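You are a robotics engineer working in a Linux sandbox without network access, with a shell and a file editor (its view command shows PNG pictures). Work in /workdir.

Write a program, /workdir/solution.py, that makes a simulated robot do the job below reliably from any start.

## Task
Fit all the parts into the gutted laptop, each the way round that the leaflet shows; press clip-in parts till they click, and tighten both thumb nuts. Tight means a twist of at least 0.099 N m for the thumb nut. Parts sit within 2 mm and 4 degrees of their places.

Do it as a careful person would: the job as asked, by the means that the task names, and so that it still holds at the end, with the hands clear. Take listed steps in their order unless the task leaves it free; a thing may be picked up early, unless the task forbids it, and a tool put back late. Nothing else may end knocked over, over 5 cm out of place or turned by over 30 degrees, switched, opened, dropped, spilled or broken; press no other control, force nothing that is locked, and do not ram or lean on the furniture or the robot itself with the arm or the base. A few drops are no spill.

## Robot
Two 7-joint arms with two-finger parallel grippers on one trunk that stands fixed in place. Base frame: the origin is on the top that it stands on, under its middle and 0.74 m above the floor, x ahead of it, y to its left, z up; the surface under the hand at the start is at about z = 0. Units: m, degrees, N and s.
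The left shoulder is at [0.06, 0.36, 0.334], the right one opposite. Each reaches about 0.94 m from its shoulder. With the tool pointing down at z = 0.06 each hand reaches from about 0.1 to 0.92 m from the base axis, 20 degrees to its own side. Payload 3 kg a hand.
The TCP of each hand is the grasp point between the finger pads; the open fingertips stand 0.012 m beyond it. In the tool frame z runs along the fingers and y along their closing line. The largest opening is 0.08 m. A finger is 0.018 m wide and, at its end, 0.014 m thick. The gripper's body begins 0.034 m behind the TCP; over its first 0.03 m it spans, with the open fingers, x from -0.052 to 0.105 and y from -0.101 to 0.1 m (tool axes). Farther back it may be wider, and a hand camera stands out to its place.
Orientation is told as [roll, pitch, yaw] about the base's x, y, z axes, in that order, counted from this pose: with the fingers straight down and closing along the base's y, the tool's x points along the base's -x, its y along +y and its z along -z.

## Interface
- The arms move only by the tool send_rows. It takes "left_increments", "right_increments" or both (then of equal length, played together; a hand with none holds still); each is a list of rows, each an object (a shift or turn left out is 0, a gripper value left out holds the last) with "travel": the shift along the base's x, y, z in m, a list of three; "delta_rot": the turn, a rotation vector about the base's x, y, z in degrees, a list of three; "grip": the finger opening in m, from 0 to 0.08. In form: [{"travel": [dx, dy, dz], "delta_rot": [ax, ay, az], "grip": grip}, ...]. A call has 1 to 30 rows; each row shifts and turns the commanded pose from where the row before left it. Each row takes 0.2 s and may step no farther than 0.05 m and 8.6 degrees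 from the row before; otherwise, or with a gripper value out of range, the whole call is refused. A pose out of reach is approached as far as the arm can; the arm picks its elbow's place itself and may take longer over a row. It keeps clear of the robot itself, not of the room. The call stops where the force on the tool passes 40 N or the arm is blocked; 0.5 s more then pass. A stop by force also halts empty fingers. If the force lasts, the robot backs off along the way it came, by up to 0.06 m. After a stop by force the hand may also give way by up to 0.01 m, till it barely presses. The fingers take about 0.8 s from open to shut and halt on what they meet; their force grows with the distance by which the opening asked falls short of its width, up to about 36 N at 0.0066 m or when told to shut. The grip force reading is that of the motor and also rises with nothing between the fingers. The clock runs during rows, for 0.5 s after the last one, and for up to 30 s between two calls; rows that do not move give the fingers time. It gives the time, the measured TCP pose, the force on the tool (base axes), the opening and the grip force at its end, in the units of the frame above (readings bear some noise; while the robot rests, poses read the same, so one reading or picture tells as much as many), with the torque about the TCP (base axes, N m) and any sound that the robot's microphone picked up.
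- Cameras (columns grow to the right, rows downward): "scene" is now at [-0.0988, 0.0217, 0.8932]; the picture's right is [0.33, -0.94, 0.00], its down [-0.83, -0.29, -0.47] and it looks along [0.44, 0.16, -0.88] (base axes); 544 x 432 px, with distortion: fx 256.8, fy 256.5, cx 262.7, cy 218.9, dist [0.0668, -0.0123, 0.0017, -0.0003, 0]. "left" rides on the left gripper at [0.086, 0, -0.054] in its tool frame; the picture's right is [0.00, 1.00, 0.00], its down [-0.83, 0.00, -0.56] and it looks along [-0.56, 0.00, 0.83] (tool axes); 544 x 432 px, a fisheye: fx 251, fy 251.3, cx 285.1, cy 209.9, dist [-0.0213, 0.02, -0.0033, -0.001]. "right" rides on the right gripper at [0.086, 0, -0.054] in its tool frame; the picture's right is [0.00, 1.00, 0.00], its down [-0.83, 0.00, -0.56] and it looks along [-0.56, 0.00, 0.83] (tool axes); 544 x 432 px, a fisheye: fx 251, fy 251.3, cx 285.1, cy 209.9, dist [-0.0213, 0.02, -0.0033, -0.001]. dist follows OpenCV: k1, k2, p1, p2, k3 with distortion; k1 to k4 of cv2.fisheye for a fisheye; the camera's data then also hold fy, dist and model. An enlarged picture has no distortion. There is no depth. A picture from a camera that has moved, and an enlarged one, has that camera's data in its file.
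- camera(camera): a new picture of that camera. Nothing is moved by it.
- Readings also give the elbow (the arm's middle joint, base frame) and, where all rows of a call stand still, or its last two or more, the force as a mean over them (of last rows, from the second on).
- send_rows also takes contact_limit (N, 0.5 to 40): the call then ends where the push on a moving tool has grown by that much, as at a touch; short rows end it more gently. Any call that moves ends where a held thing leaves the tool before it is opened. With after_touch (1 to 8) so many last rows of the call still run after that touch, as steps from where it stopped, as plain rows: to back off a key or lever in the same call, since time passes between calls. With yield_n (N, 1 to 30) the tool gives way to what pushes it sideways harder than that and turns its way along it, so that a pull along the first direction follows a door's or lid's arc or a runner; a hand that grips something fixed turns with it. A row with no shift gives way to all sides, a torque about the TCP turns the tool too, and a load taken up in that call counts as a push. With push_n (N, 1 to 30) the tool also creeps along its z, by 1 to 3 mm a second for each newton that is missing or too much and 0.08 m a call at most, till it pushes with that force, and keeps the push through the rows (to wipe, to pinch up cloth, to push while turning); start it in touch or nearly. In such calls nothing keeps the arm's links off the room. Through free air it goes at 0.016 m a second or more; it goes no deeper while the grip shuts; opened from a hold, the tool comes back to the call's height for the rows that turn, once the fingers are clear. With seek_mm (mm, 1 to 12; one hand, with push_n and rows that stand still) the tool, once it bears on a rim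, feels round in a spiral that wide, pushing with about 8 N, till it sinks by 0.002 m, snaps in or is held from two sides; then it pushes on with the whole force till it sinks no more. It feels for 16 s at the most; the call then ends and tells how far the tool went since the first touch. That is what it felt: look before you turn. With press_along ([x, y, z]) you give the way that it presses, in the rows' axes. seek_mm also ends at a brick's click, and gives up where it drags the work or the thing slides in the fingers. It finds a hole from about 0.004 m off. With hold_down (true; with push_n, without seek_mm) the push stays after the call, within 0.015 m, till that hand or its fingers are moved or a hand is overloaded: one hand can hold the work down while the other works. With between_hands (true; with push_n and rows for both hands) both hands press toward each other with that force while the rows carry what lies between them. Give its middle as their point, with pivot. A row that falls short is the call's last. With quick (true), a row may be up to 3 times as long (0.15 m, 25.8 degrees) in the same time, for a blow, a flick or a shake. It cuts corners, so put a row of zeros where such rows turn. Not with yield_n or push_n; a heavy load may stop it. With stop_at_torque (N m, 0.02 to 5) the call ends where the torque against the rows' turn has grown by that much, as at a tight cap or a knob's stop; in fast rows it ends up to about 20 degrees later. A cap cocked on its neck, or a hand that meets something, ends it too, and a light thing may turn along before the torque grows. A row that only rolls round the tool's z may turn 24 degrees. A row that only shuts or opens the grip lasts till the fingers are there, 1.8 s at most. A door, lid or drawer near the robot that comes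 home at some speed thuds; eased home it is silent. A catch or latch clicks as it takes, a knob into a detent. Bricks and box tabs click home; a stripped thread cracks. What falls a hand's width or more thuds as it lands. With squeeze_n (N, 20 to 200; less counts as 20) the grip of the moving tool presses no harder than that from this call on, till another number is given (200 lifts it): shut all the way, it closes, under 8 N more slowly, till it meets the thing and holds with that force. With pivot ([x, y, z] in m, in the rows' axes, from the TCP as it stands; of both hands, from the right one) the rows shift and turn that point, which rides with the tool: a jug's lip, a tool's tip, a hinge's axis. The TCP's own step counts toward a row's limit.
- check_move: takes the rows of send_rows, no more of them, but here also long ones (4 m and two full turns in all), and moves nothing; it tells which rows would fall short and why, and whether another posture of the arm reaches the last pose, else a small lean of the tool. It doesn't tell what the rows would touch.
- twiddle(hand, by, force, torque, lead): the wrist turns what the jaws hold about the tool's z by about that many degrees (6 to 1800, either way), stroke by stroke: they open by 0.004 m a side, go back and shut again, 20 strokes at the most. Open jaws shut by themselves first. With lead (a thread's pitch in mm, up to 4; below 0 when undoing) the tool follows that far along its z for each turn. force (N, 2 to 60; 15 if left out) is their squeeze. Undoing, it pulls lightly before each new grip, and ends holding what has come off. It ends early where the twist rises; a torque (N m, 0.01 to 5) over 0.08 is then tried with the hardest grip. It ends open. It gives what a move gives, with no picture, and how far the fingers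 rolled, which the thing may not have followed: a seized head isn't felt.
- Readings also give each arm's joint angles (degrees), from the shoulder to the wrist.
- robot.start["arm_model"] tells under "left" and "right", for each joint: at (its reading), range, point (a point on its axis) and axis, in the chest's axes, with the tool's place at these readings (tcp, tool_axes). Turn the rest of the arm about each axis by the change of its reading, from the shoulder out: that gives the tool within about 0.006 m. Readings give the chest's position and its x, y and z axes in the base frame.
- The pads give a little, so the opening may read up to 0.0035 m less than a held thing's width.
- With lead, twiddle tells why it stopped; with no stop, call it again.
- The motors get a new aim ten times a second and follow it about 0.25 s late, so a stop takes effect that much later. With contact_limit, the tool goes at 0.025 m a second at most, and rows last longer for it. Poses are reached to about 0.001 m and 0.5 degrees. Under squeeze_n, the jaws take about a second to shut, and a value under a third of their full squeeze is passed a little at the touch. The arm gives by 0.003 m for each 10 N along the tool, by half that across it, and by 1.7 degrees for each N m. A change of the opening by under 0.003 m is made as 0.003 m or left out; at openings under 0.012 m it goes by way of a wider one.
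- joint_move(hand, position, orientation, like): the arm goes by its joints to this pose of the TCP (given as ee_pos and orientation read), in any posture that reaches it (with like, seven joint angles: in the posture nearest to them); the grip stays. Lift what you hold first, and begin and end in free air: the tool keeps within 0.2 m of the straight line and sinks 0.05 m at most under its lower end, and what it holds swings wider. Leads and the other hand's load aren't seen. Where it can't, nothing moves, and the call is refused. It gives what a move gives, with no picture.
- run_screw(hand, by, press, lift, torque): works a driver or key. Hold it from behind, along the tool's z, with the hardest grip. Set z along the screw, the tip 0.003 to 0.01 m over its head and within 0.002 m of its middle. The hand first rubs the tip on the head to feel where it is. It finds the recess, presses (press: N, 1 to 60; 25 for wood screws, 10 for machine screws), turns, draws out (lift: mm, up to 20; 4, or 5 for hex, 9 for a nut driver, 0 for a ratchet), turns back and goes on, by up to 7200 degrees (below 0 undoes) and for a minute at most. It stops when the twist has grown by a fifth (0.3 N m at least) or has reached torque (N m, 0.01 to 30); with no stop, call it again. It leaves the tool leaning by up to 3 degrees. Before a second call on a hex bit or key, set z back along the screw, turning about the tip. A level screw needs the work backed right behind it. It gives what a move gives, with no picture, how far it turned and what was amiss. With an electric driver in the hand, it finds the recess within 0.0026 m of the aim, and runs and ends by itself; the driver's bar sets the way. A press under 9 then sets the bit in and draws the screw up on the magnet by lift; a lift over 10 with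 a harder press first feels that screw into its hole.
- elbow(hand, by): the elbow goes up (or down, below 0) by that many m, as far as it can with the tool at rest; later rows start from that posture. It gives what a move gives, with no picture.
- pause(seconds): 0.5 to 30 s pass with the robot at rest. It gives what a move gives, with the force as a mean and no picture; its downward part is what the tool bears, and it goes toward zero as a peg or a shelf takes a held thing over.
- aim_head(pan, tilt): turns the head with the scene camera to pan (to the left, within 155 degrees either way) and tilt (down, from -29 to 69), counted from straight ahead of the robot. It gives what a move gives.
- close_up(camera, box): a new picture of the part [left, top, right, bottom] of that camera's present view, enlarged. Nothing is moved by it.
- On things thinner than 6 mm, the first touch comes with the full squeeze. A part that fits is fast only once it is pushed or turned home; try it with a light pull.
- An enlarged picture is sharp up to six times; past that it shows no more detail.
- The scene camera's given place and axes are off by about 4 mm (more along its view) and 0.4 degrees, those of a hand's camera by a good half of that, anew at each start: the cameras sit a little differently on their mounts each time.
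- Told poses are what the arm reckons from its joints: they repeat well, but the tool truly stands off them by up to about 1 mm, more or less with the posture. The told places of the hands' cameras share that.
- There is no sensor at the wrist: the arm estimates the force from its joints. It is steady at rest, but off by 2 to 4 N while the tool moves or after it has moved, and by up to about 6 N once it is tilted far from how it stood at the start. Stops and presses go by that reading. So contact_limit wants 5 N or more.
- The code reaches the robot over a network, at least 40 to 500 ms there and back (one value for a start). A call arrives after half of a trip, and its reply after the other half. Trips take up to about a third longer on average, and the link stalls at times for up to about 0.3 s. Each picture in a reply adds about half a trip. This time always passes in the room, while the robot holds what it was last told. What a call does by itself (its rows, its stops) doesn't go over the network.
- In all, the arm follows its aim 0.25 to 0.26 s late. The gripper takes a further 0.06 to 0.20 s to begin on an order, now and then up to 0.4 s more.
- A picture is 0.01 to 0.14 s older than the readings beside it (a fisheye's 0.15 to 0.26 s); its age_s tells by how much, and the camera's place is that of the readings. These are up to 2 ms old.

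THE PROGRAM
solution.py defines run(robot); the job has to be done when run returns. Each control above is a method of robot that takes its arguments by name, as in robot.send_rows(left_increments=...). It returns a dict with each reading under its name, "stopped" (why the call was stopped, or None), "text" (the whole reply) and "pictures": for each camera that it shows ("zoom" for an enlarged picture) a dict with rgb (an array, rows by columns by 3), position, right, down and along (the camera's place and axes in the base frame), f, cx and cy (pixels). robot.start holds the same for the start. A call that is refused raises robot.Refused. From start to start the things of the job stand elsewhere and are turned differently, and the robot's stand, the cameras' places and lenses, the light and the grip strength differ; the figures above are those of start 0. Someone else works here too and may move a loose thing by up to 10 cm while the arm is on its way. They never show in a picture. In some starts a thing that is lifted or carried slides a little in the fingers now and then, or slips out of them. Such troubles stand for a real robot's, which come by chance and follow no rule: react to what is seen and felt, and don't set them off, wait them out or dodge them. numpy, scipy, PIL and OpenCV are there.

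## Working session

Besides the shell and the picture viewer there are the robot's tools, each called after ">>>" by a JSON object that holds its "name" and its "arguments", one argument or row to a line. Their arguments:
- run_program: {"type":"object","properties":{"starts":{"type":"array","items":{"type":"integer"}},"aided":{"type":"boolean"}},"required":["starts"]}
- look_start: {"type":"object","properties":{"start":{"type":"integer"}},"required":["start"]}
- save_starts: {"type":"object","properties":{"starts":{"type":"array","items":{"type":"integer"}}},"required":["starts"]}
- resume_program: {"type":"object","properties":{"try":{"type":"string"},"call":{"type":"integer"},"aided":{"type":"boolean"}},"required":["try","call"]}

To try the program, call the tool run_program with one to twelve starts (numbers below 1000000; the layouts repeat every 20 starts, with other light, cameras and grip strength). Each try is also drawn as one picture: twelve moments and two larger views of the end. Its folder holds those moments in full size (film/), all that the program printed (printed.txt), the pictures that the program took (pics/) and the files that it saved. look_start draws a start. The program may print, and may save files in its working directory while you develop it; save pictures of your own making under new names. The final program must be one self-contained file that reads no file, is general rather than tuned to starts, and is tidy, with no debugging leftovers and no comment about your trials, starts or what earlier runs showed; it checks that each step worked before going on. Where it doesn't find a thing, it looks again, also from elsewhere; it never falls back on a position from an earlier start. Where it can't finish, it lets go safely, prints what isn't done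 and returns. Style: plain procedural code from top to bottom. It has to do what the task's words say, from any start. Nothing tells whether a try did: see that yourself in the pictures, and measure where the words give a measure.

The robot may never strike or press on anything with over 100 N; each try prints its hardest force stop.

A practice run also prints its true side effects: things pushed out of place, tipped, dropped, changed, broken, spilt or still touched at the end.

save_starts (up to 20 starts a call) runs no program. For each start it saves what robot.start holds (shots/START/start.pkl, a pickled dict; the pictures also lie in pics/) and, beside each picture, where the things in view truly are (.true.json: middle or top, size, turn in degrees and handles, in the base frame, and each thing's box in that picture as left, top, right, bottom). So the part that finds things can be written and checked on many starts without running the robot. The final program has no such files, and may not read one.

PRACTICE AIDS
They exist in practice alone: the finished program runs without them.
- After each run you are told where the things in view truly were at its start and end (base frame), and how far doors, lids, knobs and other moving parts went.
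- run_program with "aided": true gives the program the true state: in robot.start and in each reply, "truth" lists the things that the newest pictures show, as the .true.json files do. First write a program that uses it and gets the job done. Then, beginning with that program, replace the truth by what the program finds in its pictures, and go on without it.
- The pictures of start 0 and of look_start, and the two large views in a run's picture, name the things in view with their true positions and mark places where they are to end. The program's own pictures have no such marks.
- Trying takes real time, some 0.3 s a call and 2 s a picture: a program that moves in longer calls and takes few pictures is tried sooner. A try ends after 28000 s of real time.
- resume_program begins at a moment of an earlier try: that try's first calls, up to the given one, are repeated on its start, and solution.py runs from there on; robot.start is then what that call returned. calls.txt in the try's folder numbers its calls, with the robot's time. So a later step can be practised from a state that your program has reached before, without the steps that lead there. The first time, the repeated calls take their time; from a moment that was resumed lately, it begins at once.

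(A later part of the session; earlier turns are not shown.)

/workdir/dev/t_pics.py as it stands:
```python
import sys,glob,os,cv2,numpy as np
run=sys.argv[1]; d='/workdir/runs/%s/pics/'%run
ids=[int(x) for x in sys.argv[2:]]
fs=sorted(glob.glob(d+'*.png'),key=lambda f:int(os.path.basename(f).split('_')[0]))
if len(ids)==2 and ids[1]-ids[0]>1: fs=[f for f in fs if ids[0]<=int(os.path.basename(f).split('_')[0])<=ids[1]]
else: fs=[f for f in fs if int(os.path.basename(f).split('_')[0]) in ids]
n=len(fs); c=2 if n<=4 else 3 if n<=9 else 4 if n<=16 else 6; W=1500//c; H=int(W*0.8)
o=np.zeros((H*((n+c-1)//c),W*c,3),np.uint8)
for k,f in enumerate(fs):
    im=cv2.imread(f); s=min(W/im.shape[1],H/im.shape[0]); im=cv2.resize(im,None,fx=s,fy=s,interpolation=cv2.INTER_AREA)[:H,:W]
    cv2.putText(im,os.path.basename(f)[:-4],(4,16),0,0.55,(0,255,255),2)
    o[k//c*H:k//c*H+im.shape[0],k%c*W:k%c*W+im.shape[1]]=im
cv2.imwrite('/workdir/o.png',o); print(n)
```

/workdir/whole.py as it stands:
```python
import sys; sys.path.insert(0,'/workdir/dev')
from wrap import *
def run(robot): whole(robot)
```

View /workdir/o.png

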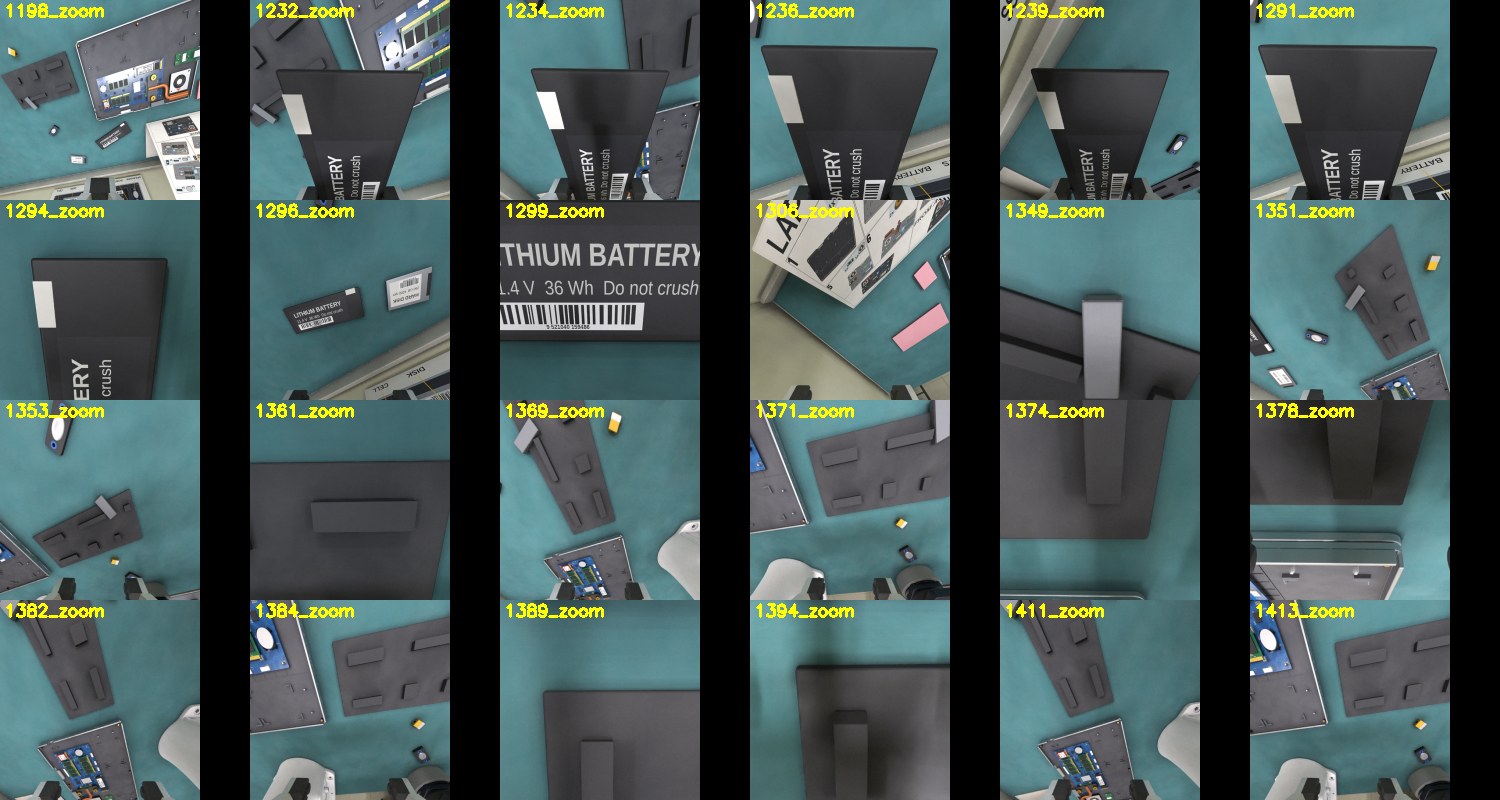

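```bash
cd /workdir; ls runs/067_start111/pics | grep zoom.png | sed 's/_zoom.png//' | sort -n | awk '$1>1250 && $1<1750' | tr '\n' ' '; python dev/t_pics.py 067_start111 1300 1425
```

```text
1255 1260 1272 1275 1276 1280 1281 1287 1288 1303 1304 1307 1308 1311 1313 1315 1317 1319 1321 1323 1326 1328 1330 1333 1336 1340 1343 1346 1349 1352 1355 1359 1362 1364 1366 1372 1374 1376 1381 1383 1385 1388 1390 1392 1395 1398 1402 1405 1408 1411 1414 1417 1422 1429 1436 1439 1441 1443 1446 1449 1453 1456 1459 1462 1465 1468 1472 1474 1476 1484 1487 1489 1491 1494 1496 1498 1501 1504 1508 1511 1514 1517 1520 1523 1527 1535 1541 1543 1545 1549 1551 1553 1556 1559 1563 1566 1569 1572 1575 1578 1582 1584 1586 1594 1598 1611 1618 1619 1623 1649 1651 1653 1657 1661 1675 1679 1697 1699 1702 1705 1707 1709 1712 1716 1720 1723 1726 1729 1732 1735 1739 1741 1744 1747 44
```

View /workdir/o.png

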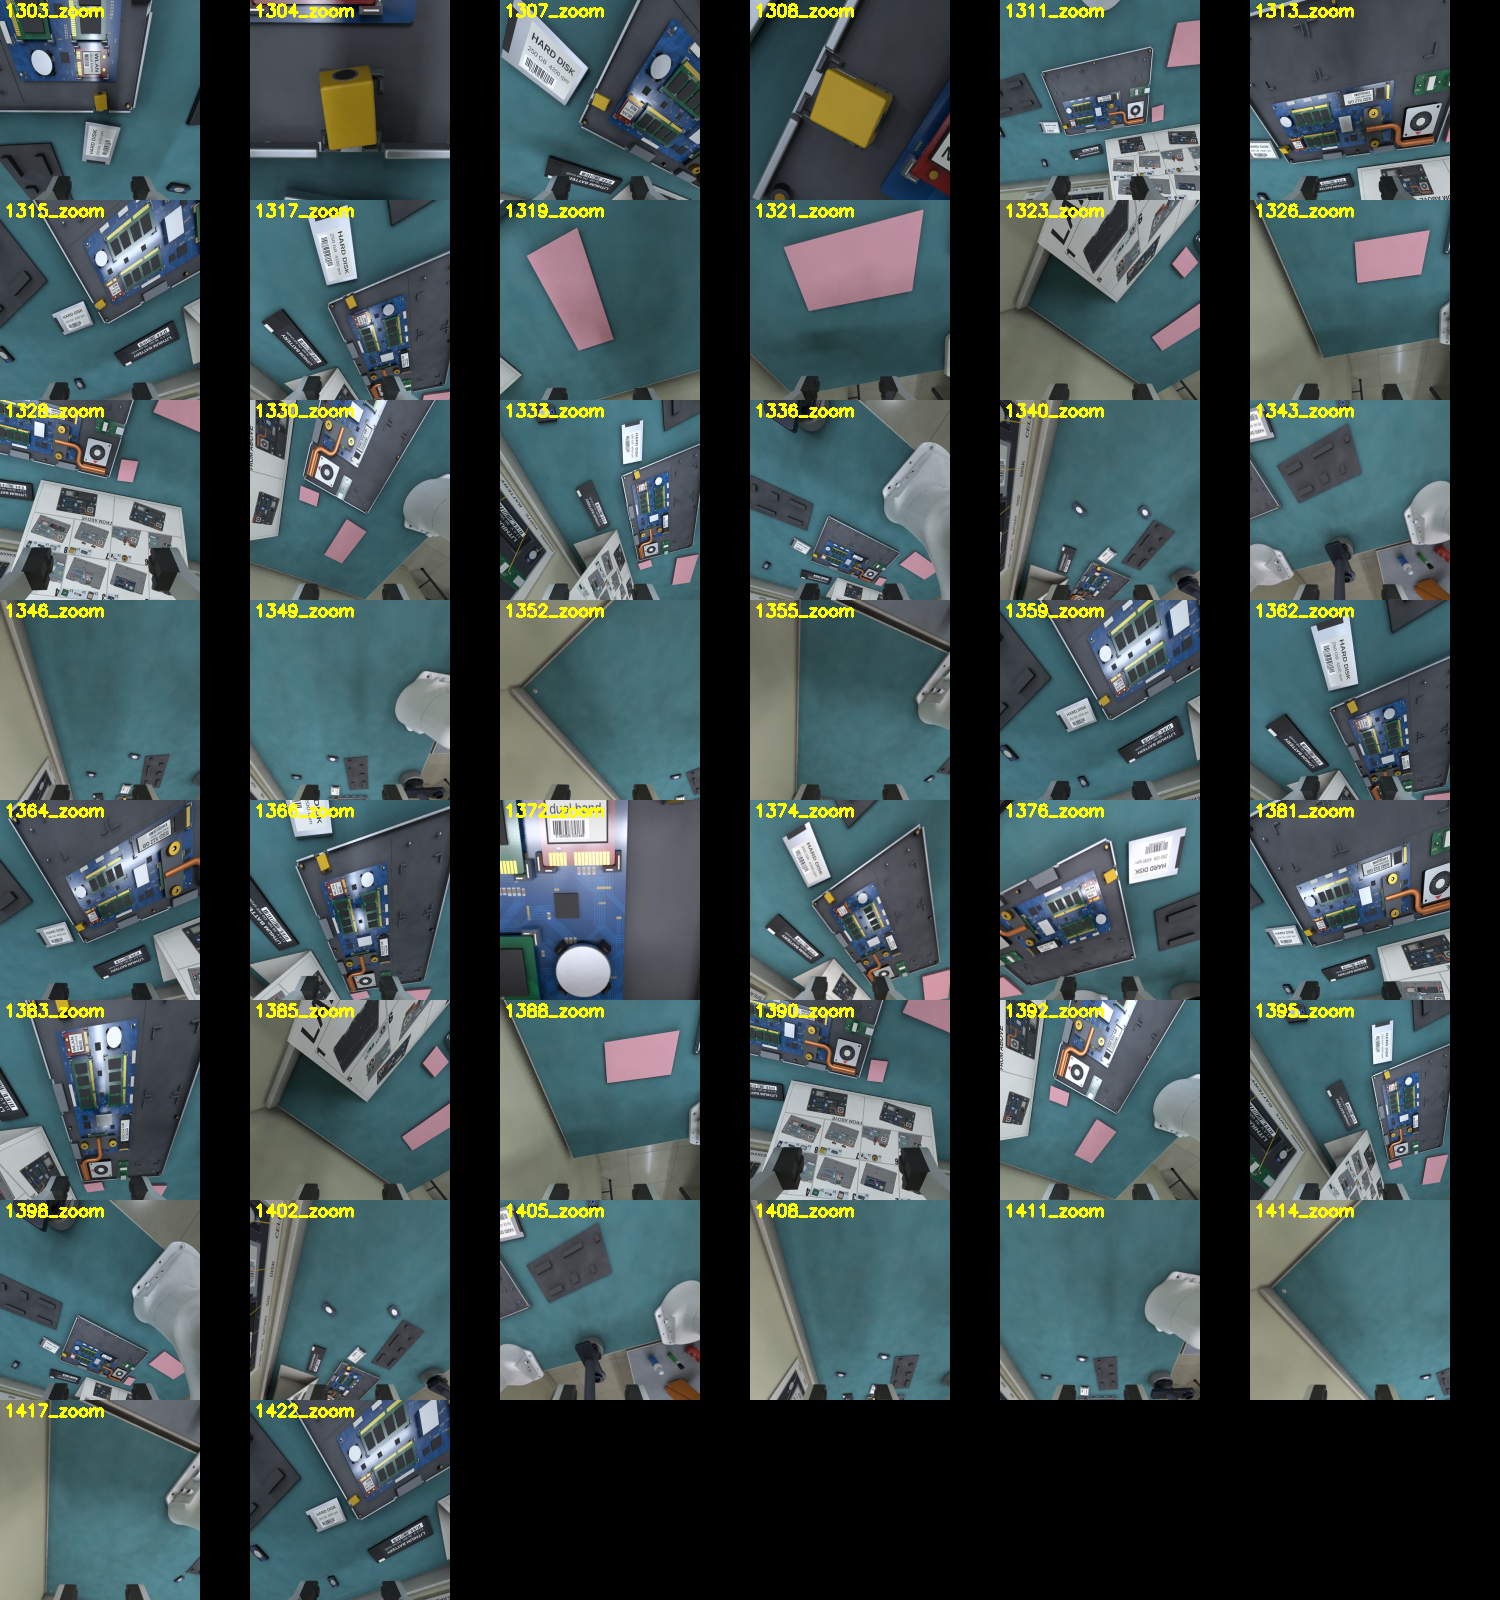

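```bash
cd /workdir; python dev/t_pics.py 067_start111 1240 1305; sed -n '1,2000p' runs/067_start111/calls.txt | awk '$1>1205 && $1<1245' | tr '\n' ';'
```

```text
12
1206 1971.4 s send_rows;1207 1972.8 s send_rows;1208 1972.9 s close_up;1209 1975.5 s joint_move;1210 1977.8 s joint_move;1211 1977.9 s close_up;1212 1978.3 s close_up;1213 1979.7 s send_rows;1214 1981.5 s send_rows;1215 1983.1 s send_rows;1216 1983.2 s close_up;1217 1983.6 s close_up;1218 1985.4 s send_rows;1219 1987.2 s send_rows;1220 1988.6 s send_rows;1221 1989.6 s send_rows;1222 1990.7 s send_rows;1223 1990.8 s close_up;1224 1991.1 s close_up;1225 1992.5 s send_rows;1226 1993.7 s send_rows;1227 1994.7 s send_rows;1228 1996.0 s send_rows;1229 1997.2 s send_rows;1230 1998.4 s send_rows;1231 1999.6 s send_rows;1232 2000.6 s send_rows;1233 2001.9 s send_rows;1234 2003.3 s send_rows;1235 2004.5 s send_rows;1236 2005.5 s joint_move;1237 2007.1 s send_rows;1238 2007.2 s close_up;1239 2007.5 s close_up;1240 2011.0 s joint_move;1241 2012.0 s send_rows;1242 2012.2 s close_up;1243 2012.5 s close_up;1244 2014.2 s joint_move;
```

View /workdir/o.png

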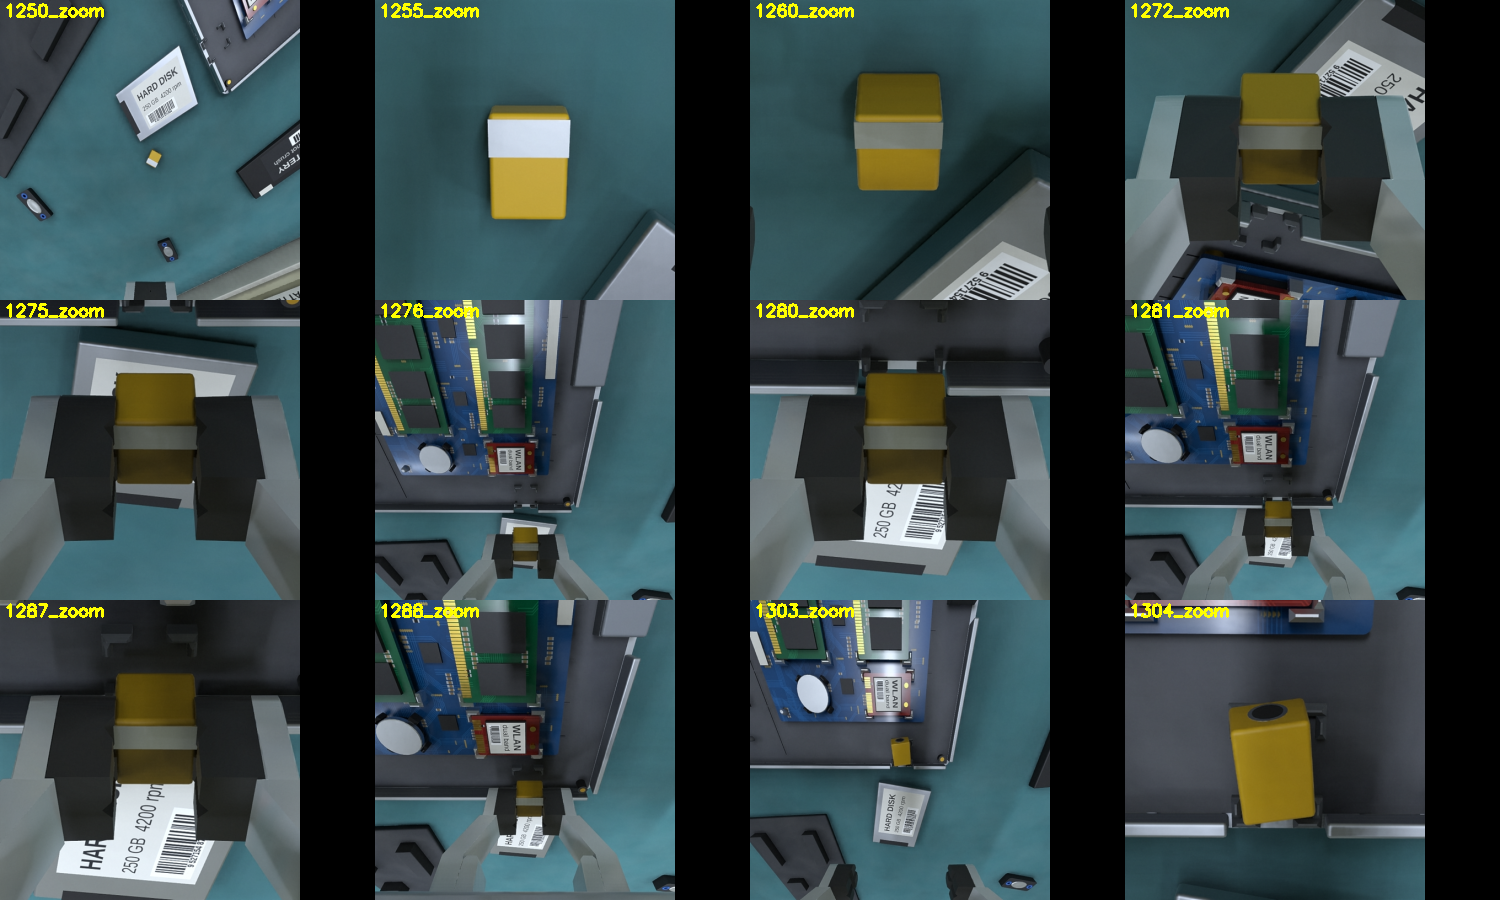

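```bash
cd /workdir; ls runs/067_start109/pics | grep zoom.png | sed 's/_zoom.png//' | sort -n | awk '$1>560' | tr '\n' ' '; python dev/t_pics.py 067_start109 585 745
```

```text
561 563 564 569 570 574 575 592 593 613 618 623 636 642 662 668 673 685 691 692 697 698 702 703 718 719 722 723 725 727 729 732 736 748 750 751 766 768 770 775 784 795 800 807 817 821 828 842 846 851 863 866 870 879 886 891 910 912 914 919 26
```

View /workdir/o.png

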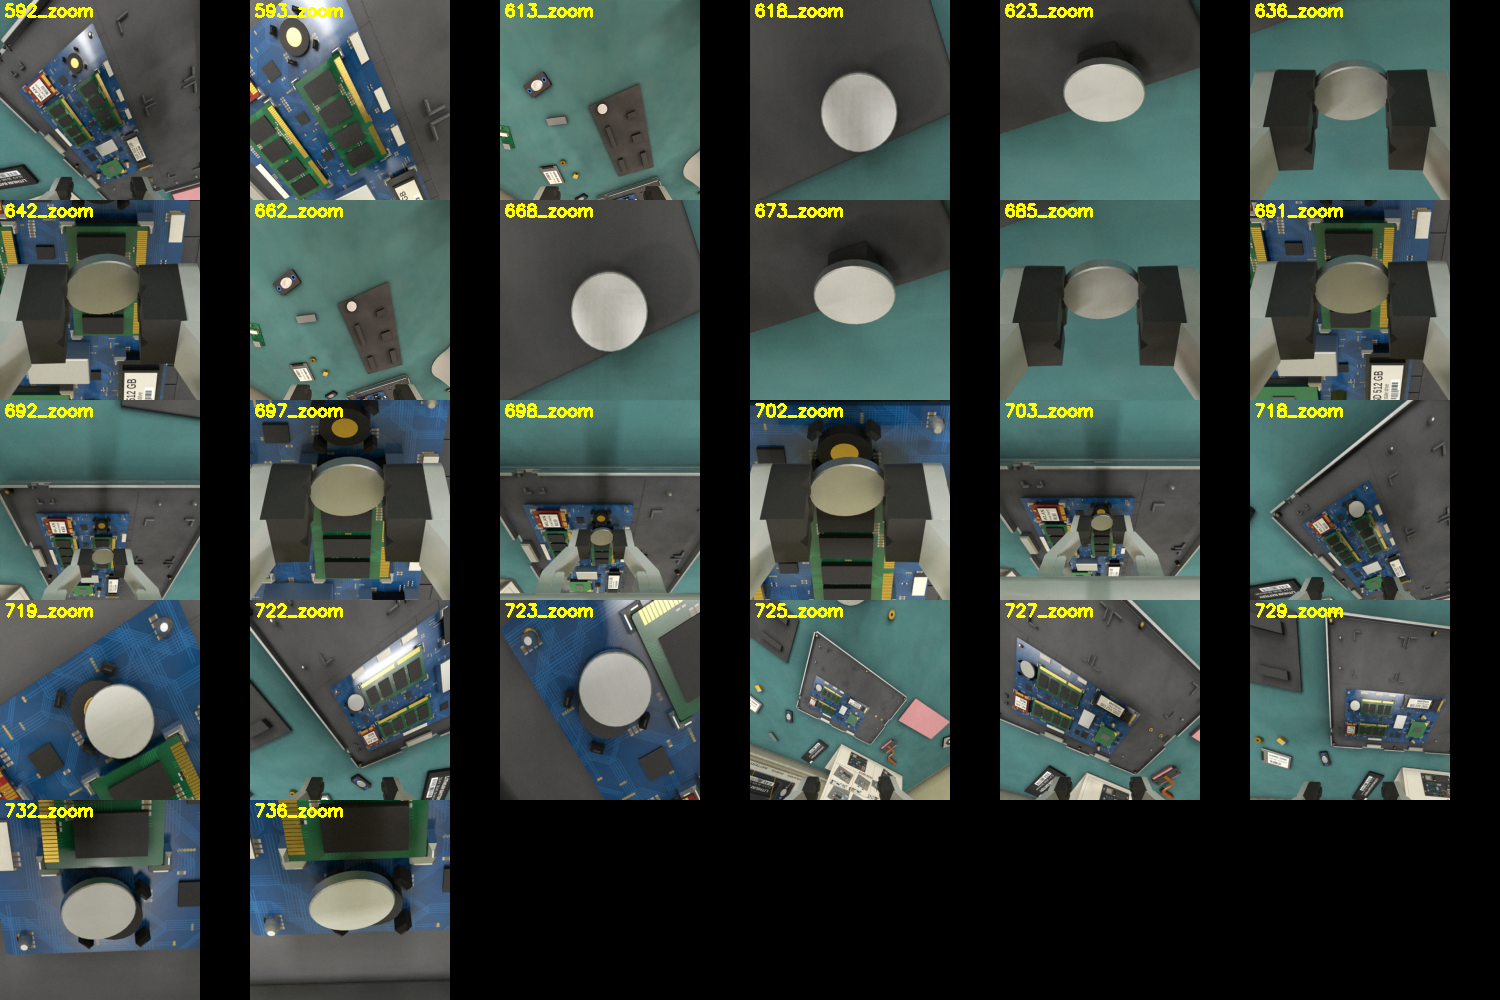

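```bash
cd /workdir; python dev/t_pics.py 067_start109 746 920
```

```text
27
```

View /workdir/o.png

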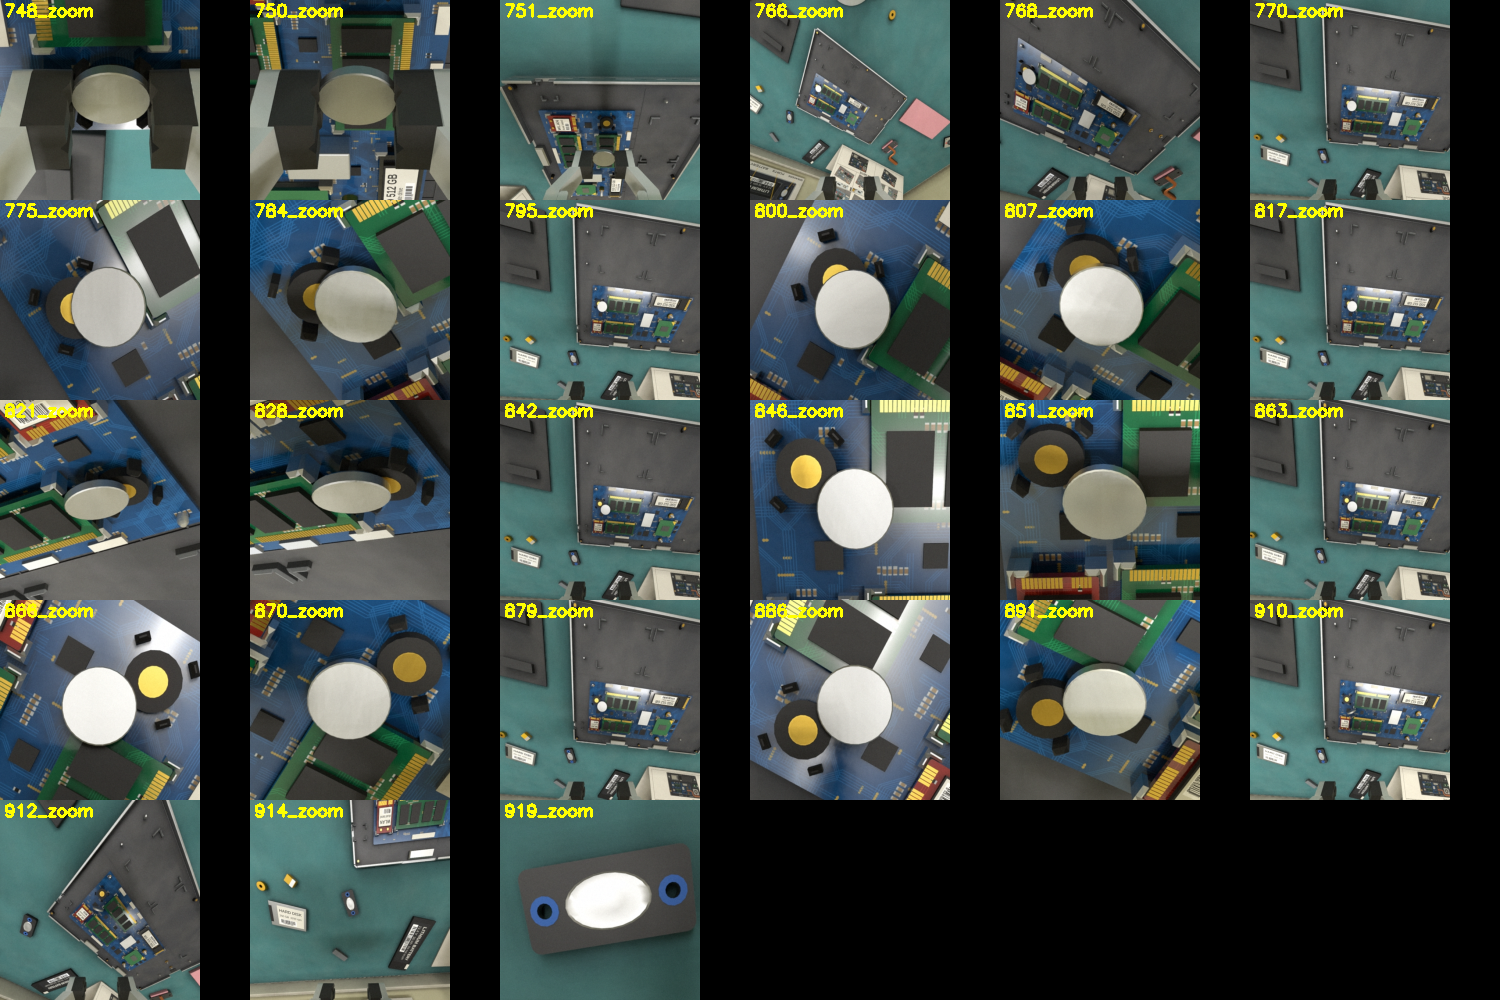

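```bash
cd /workdir; cp whole.py solution.py
```

```text
(no output)
```

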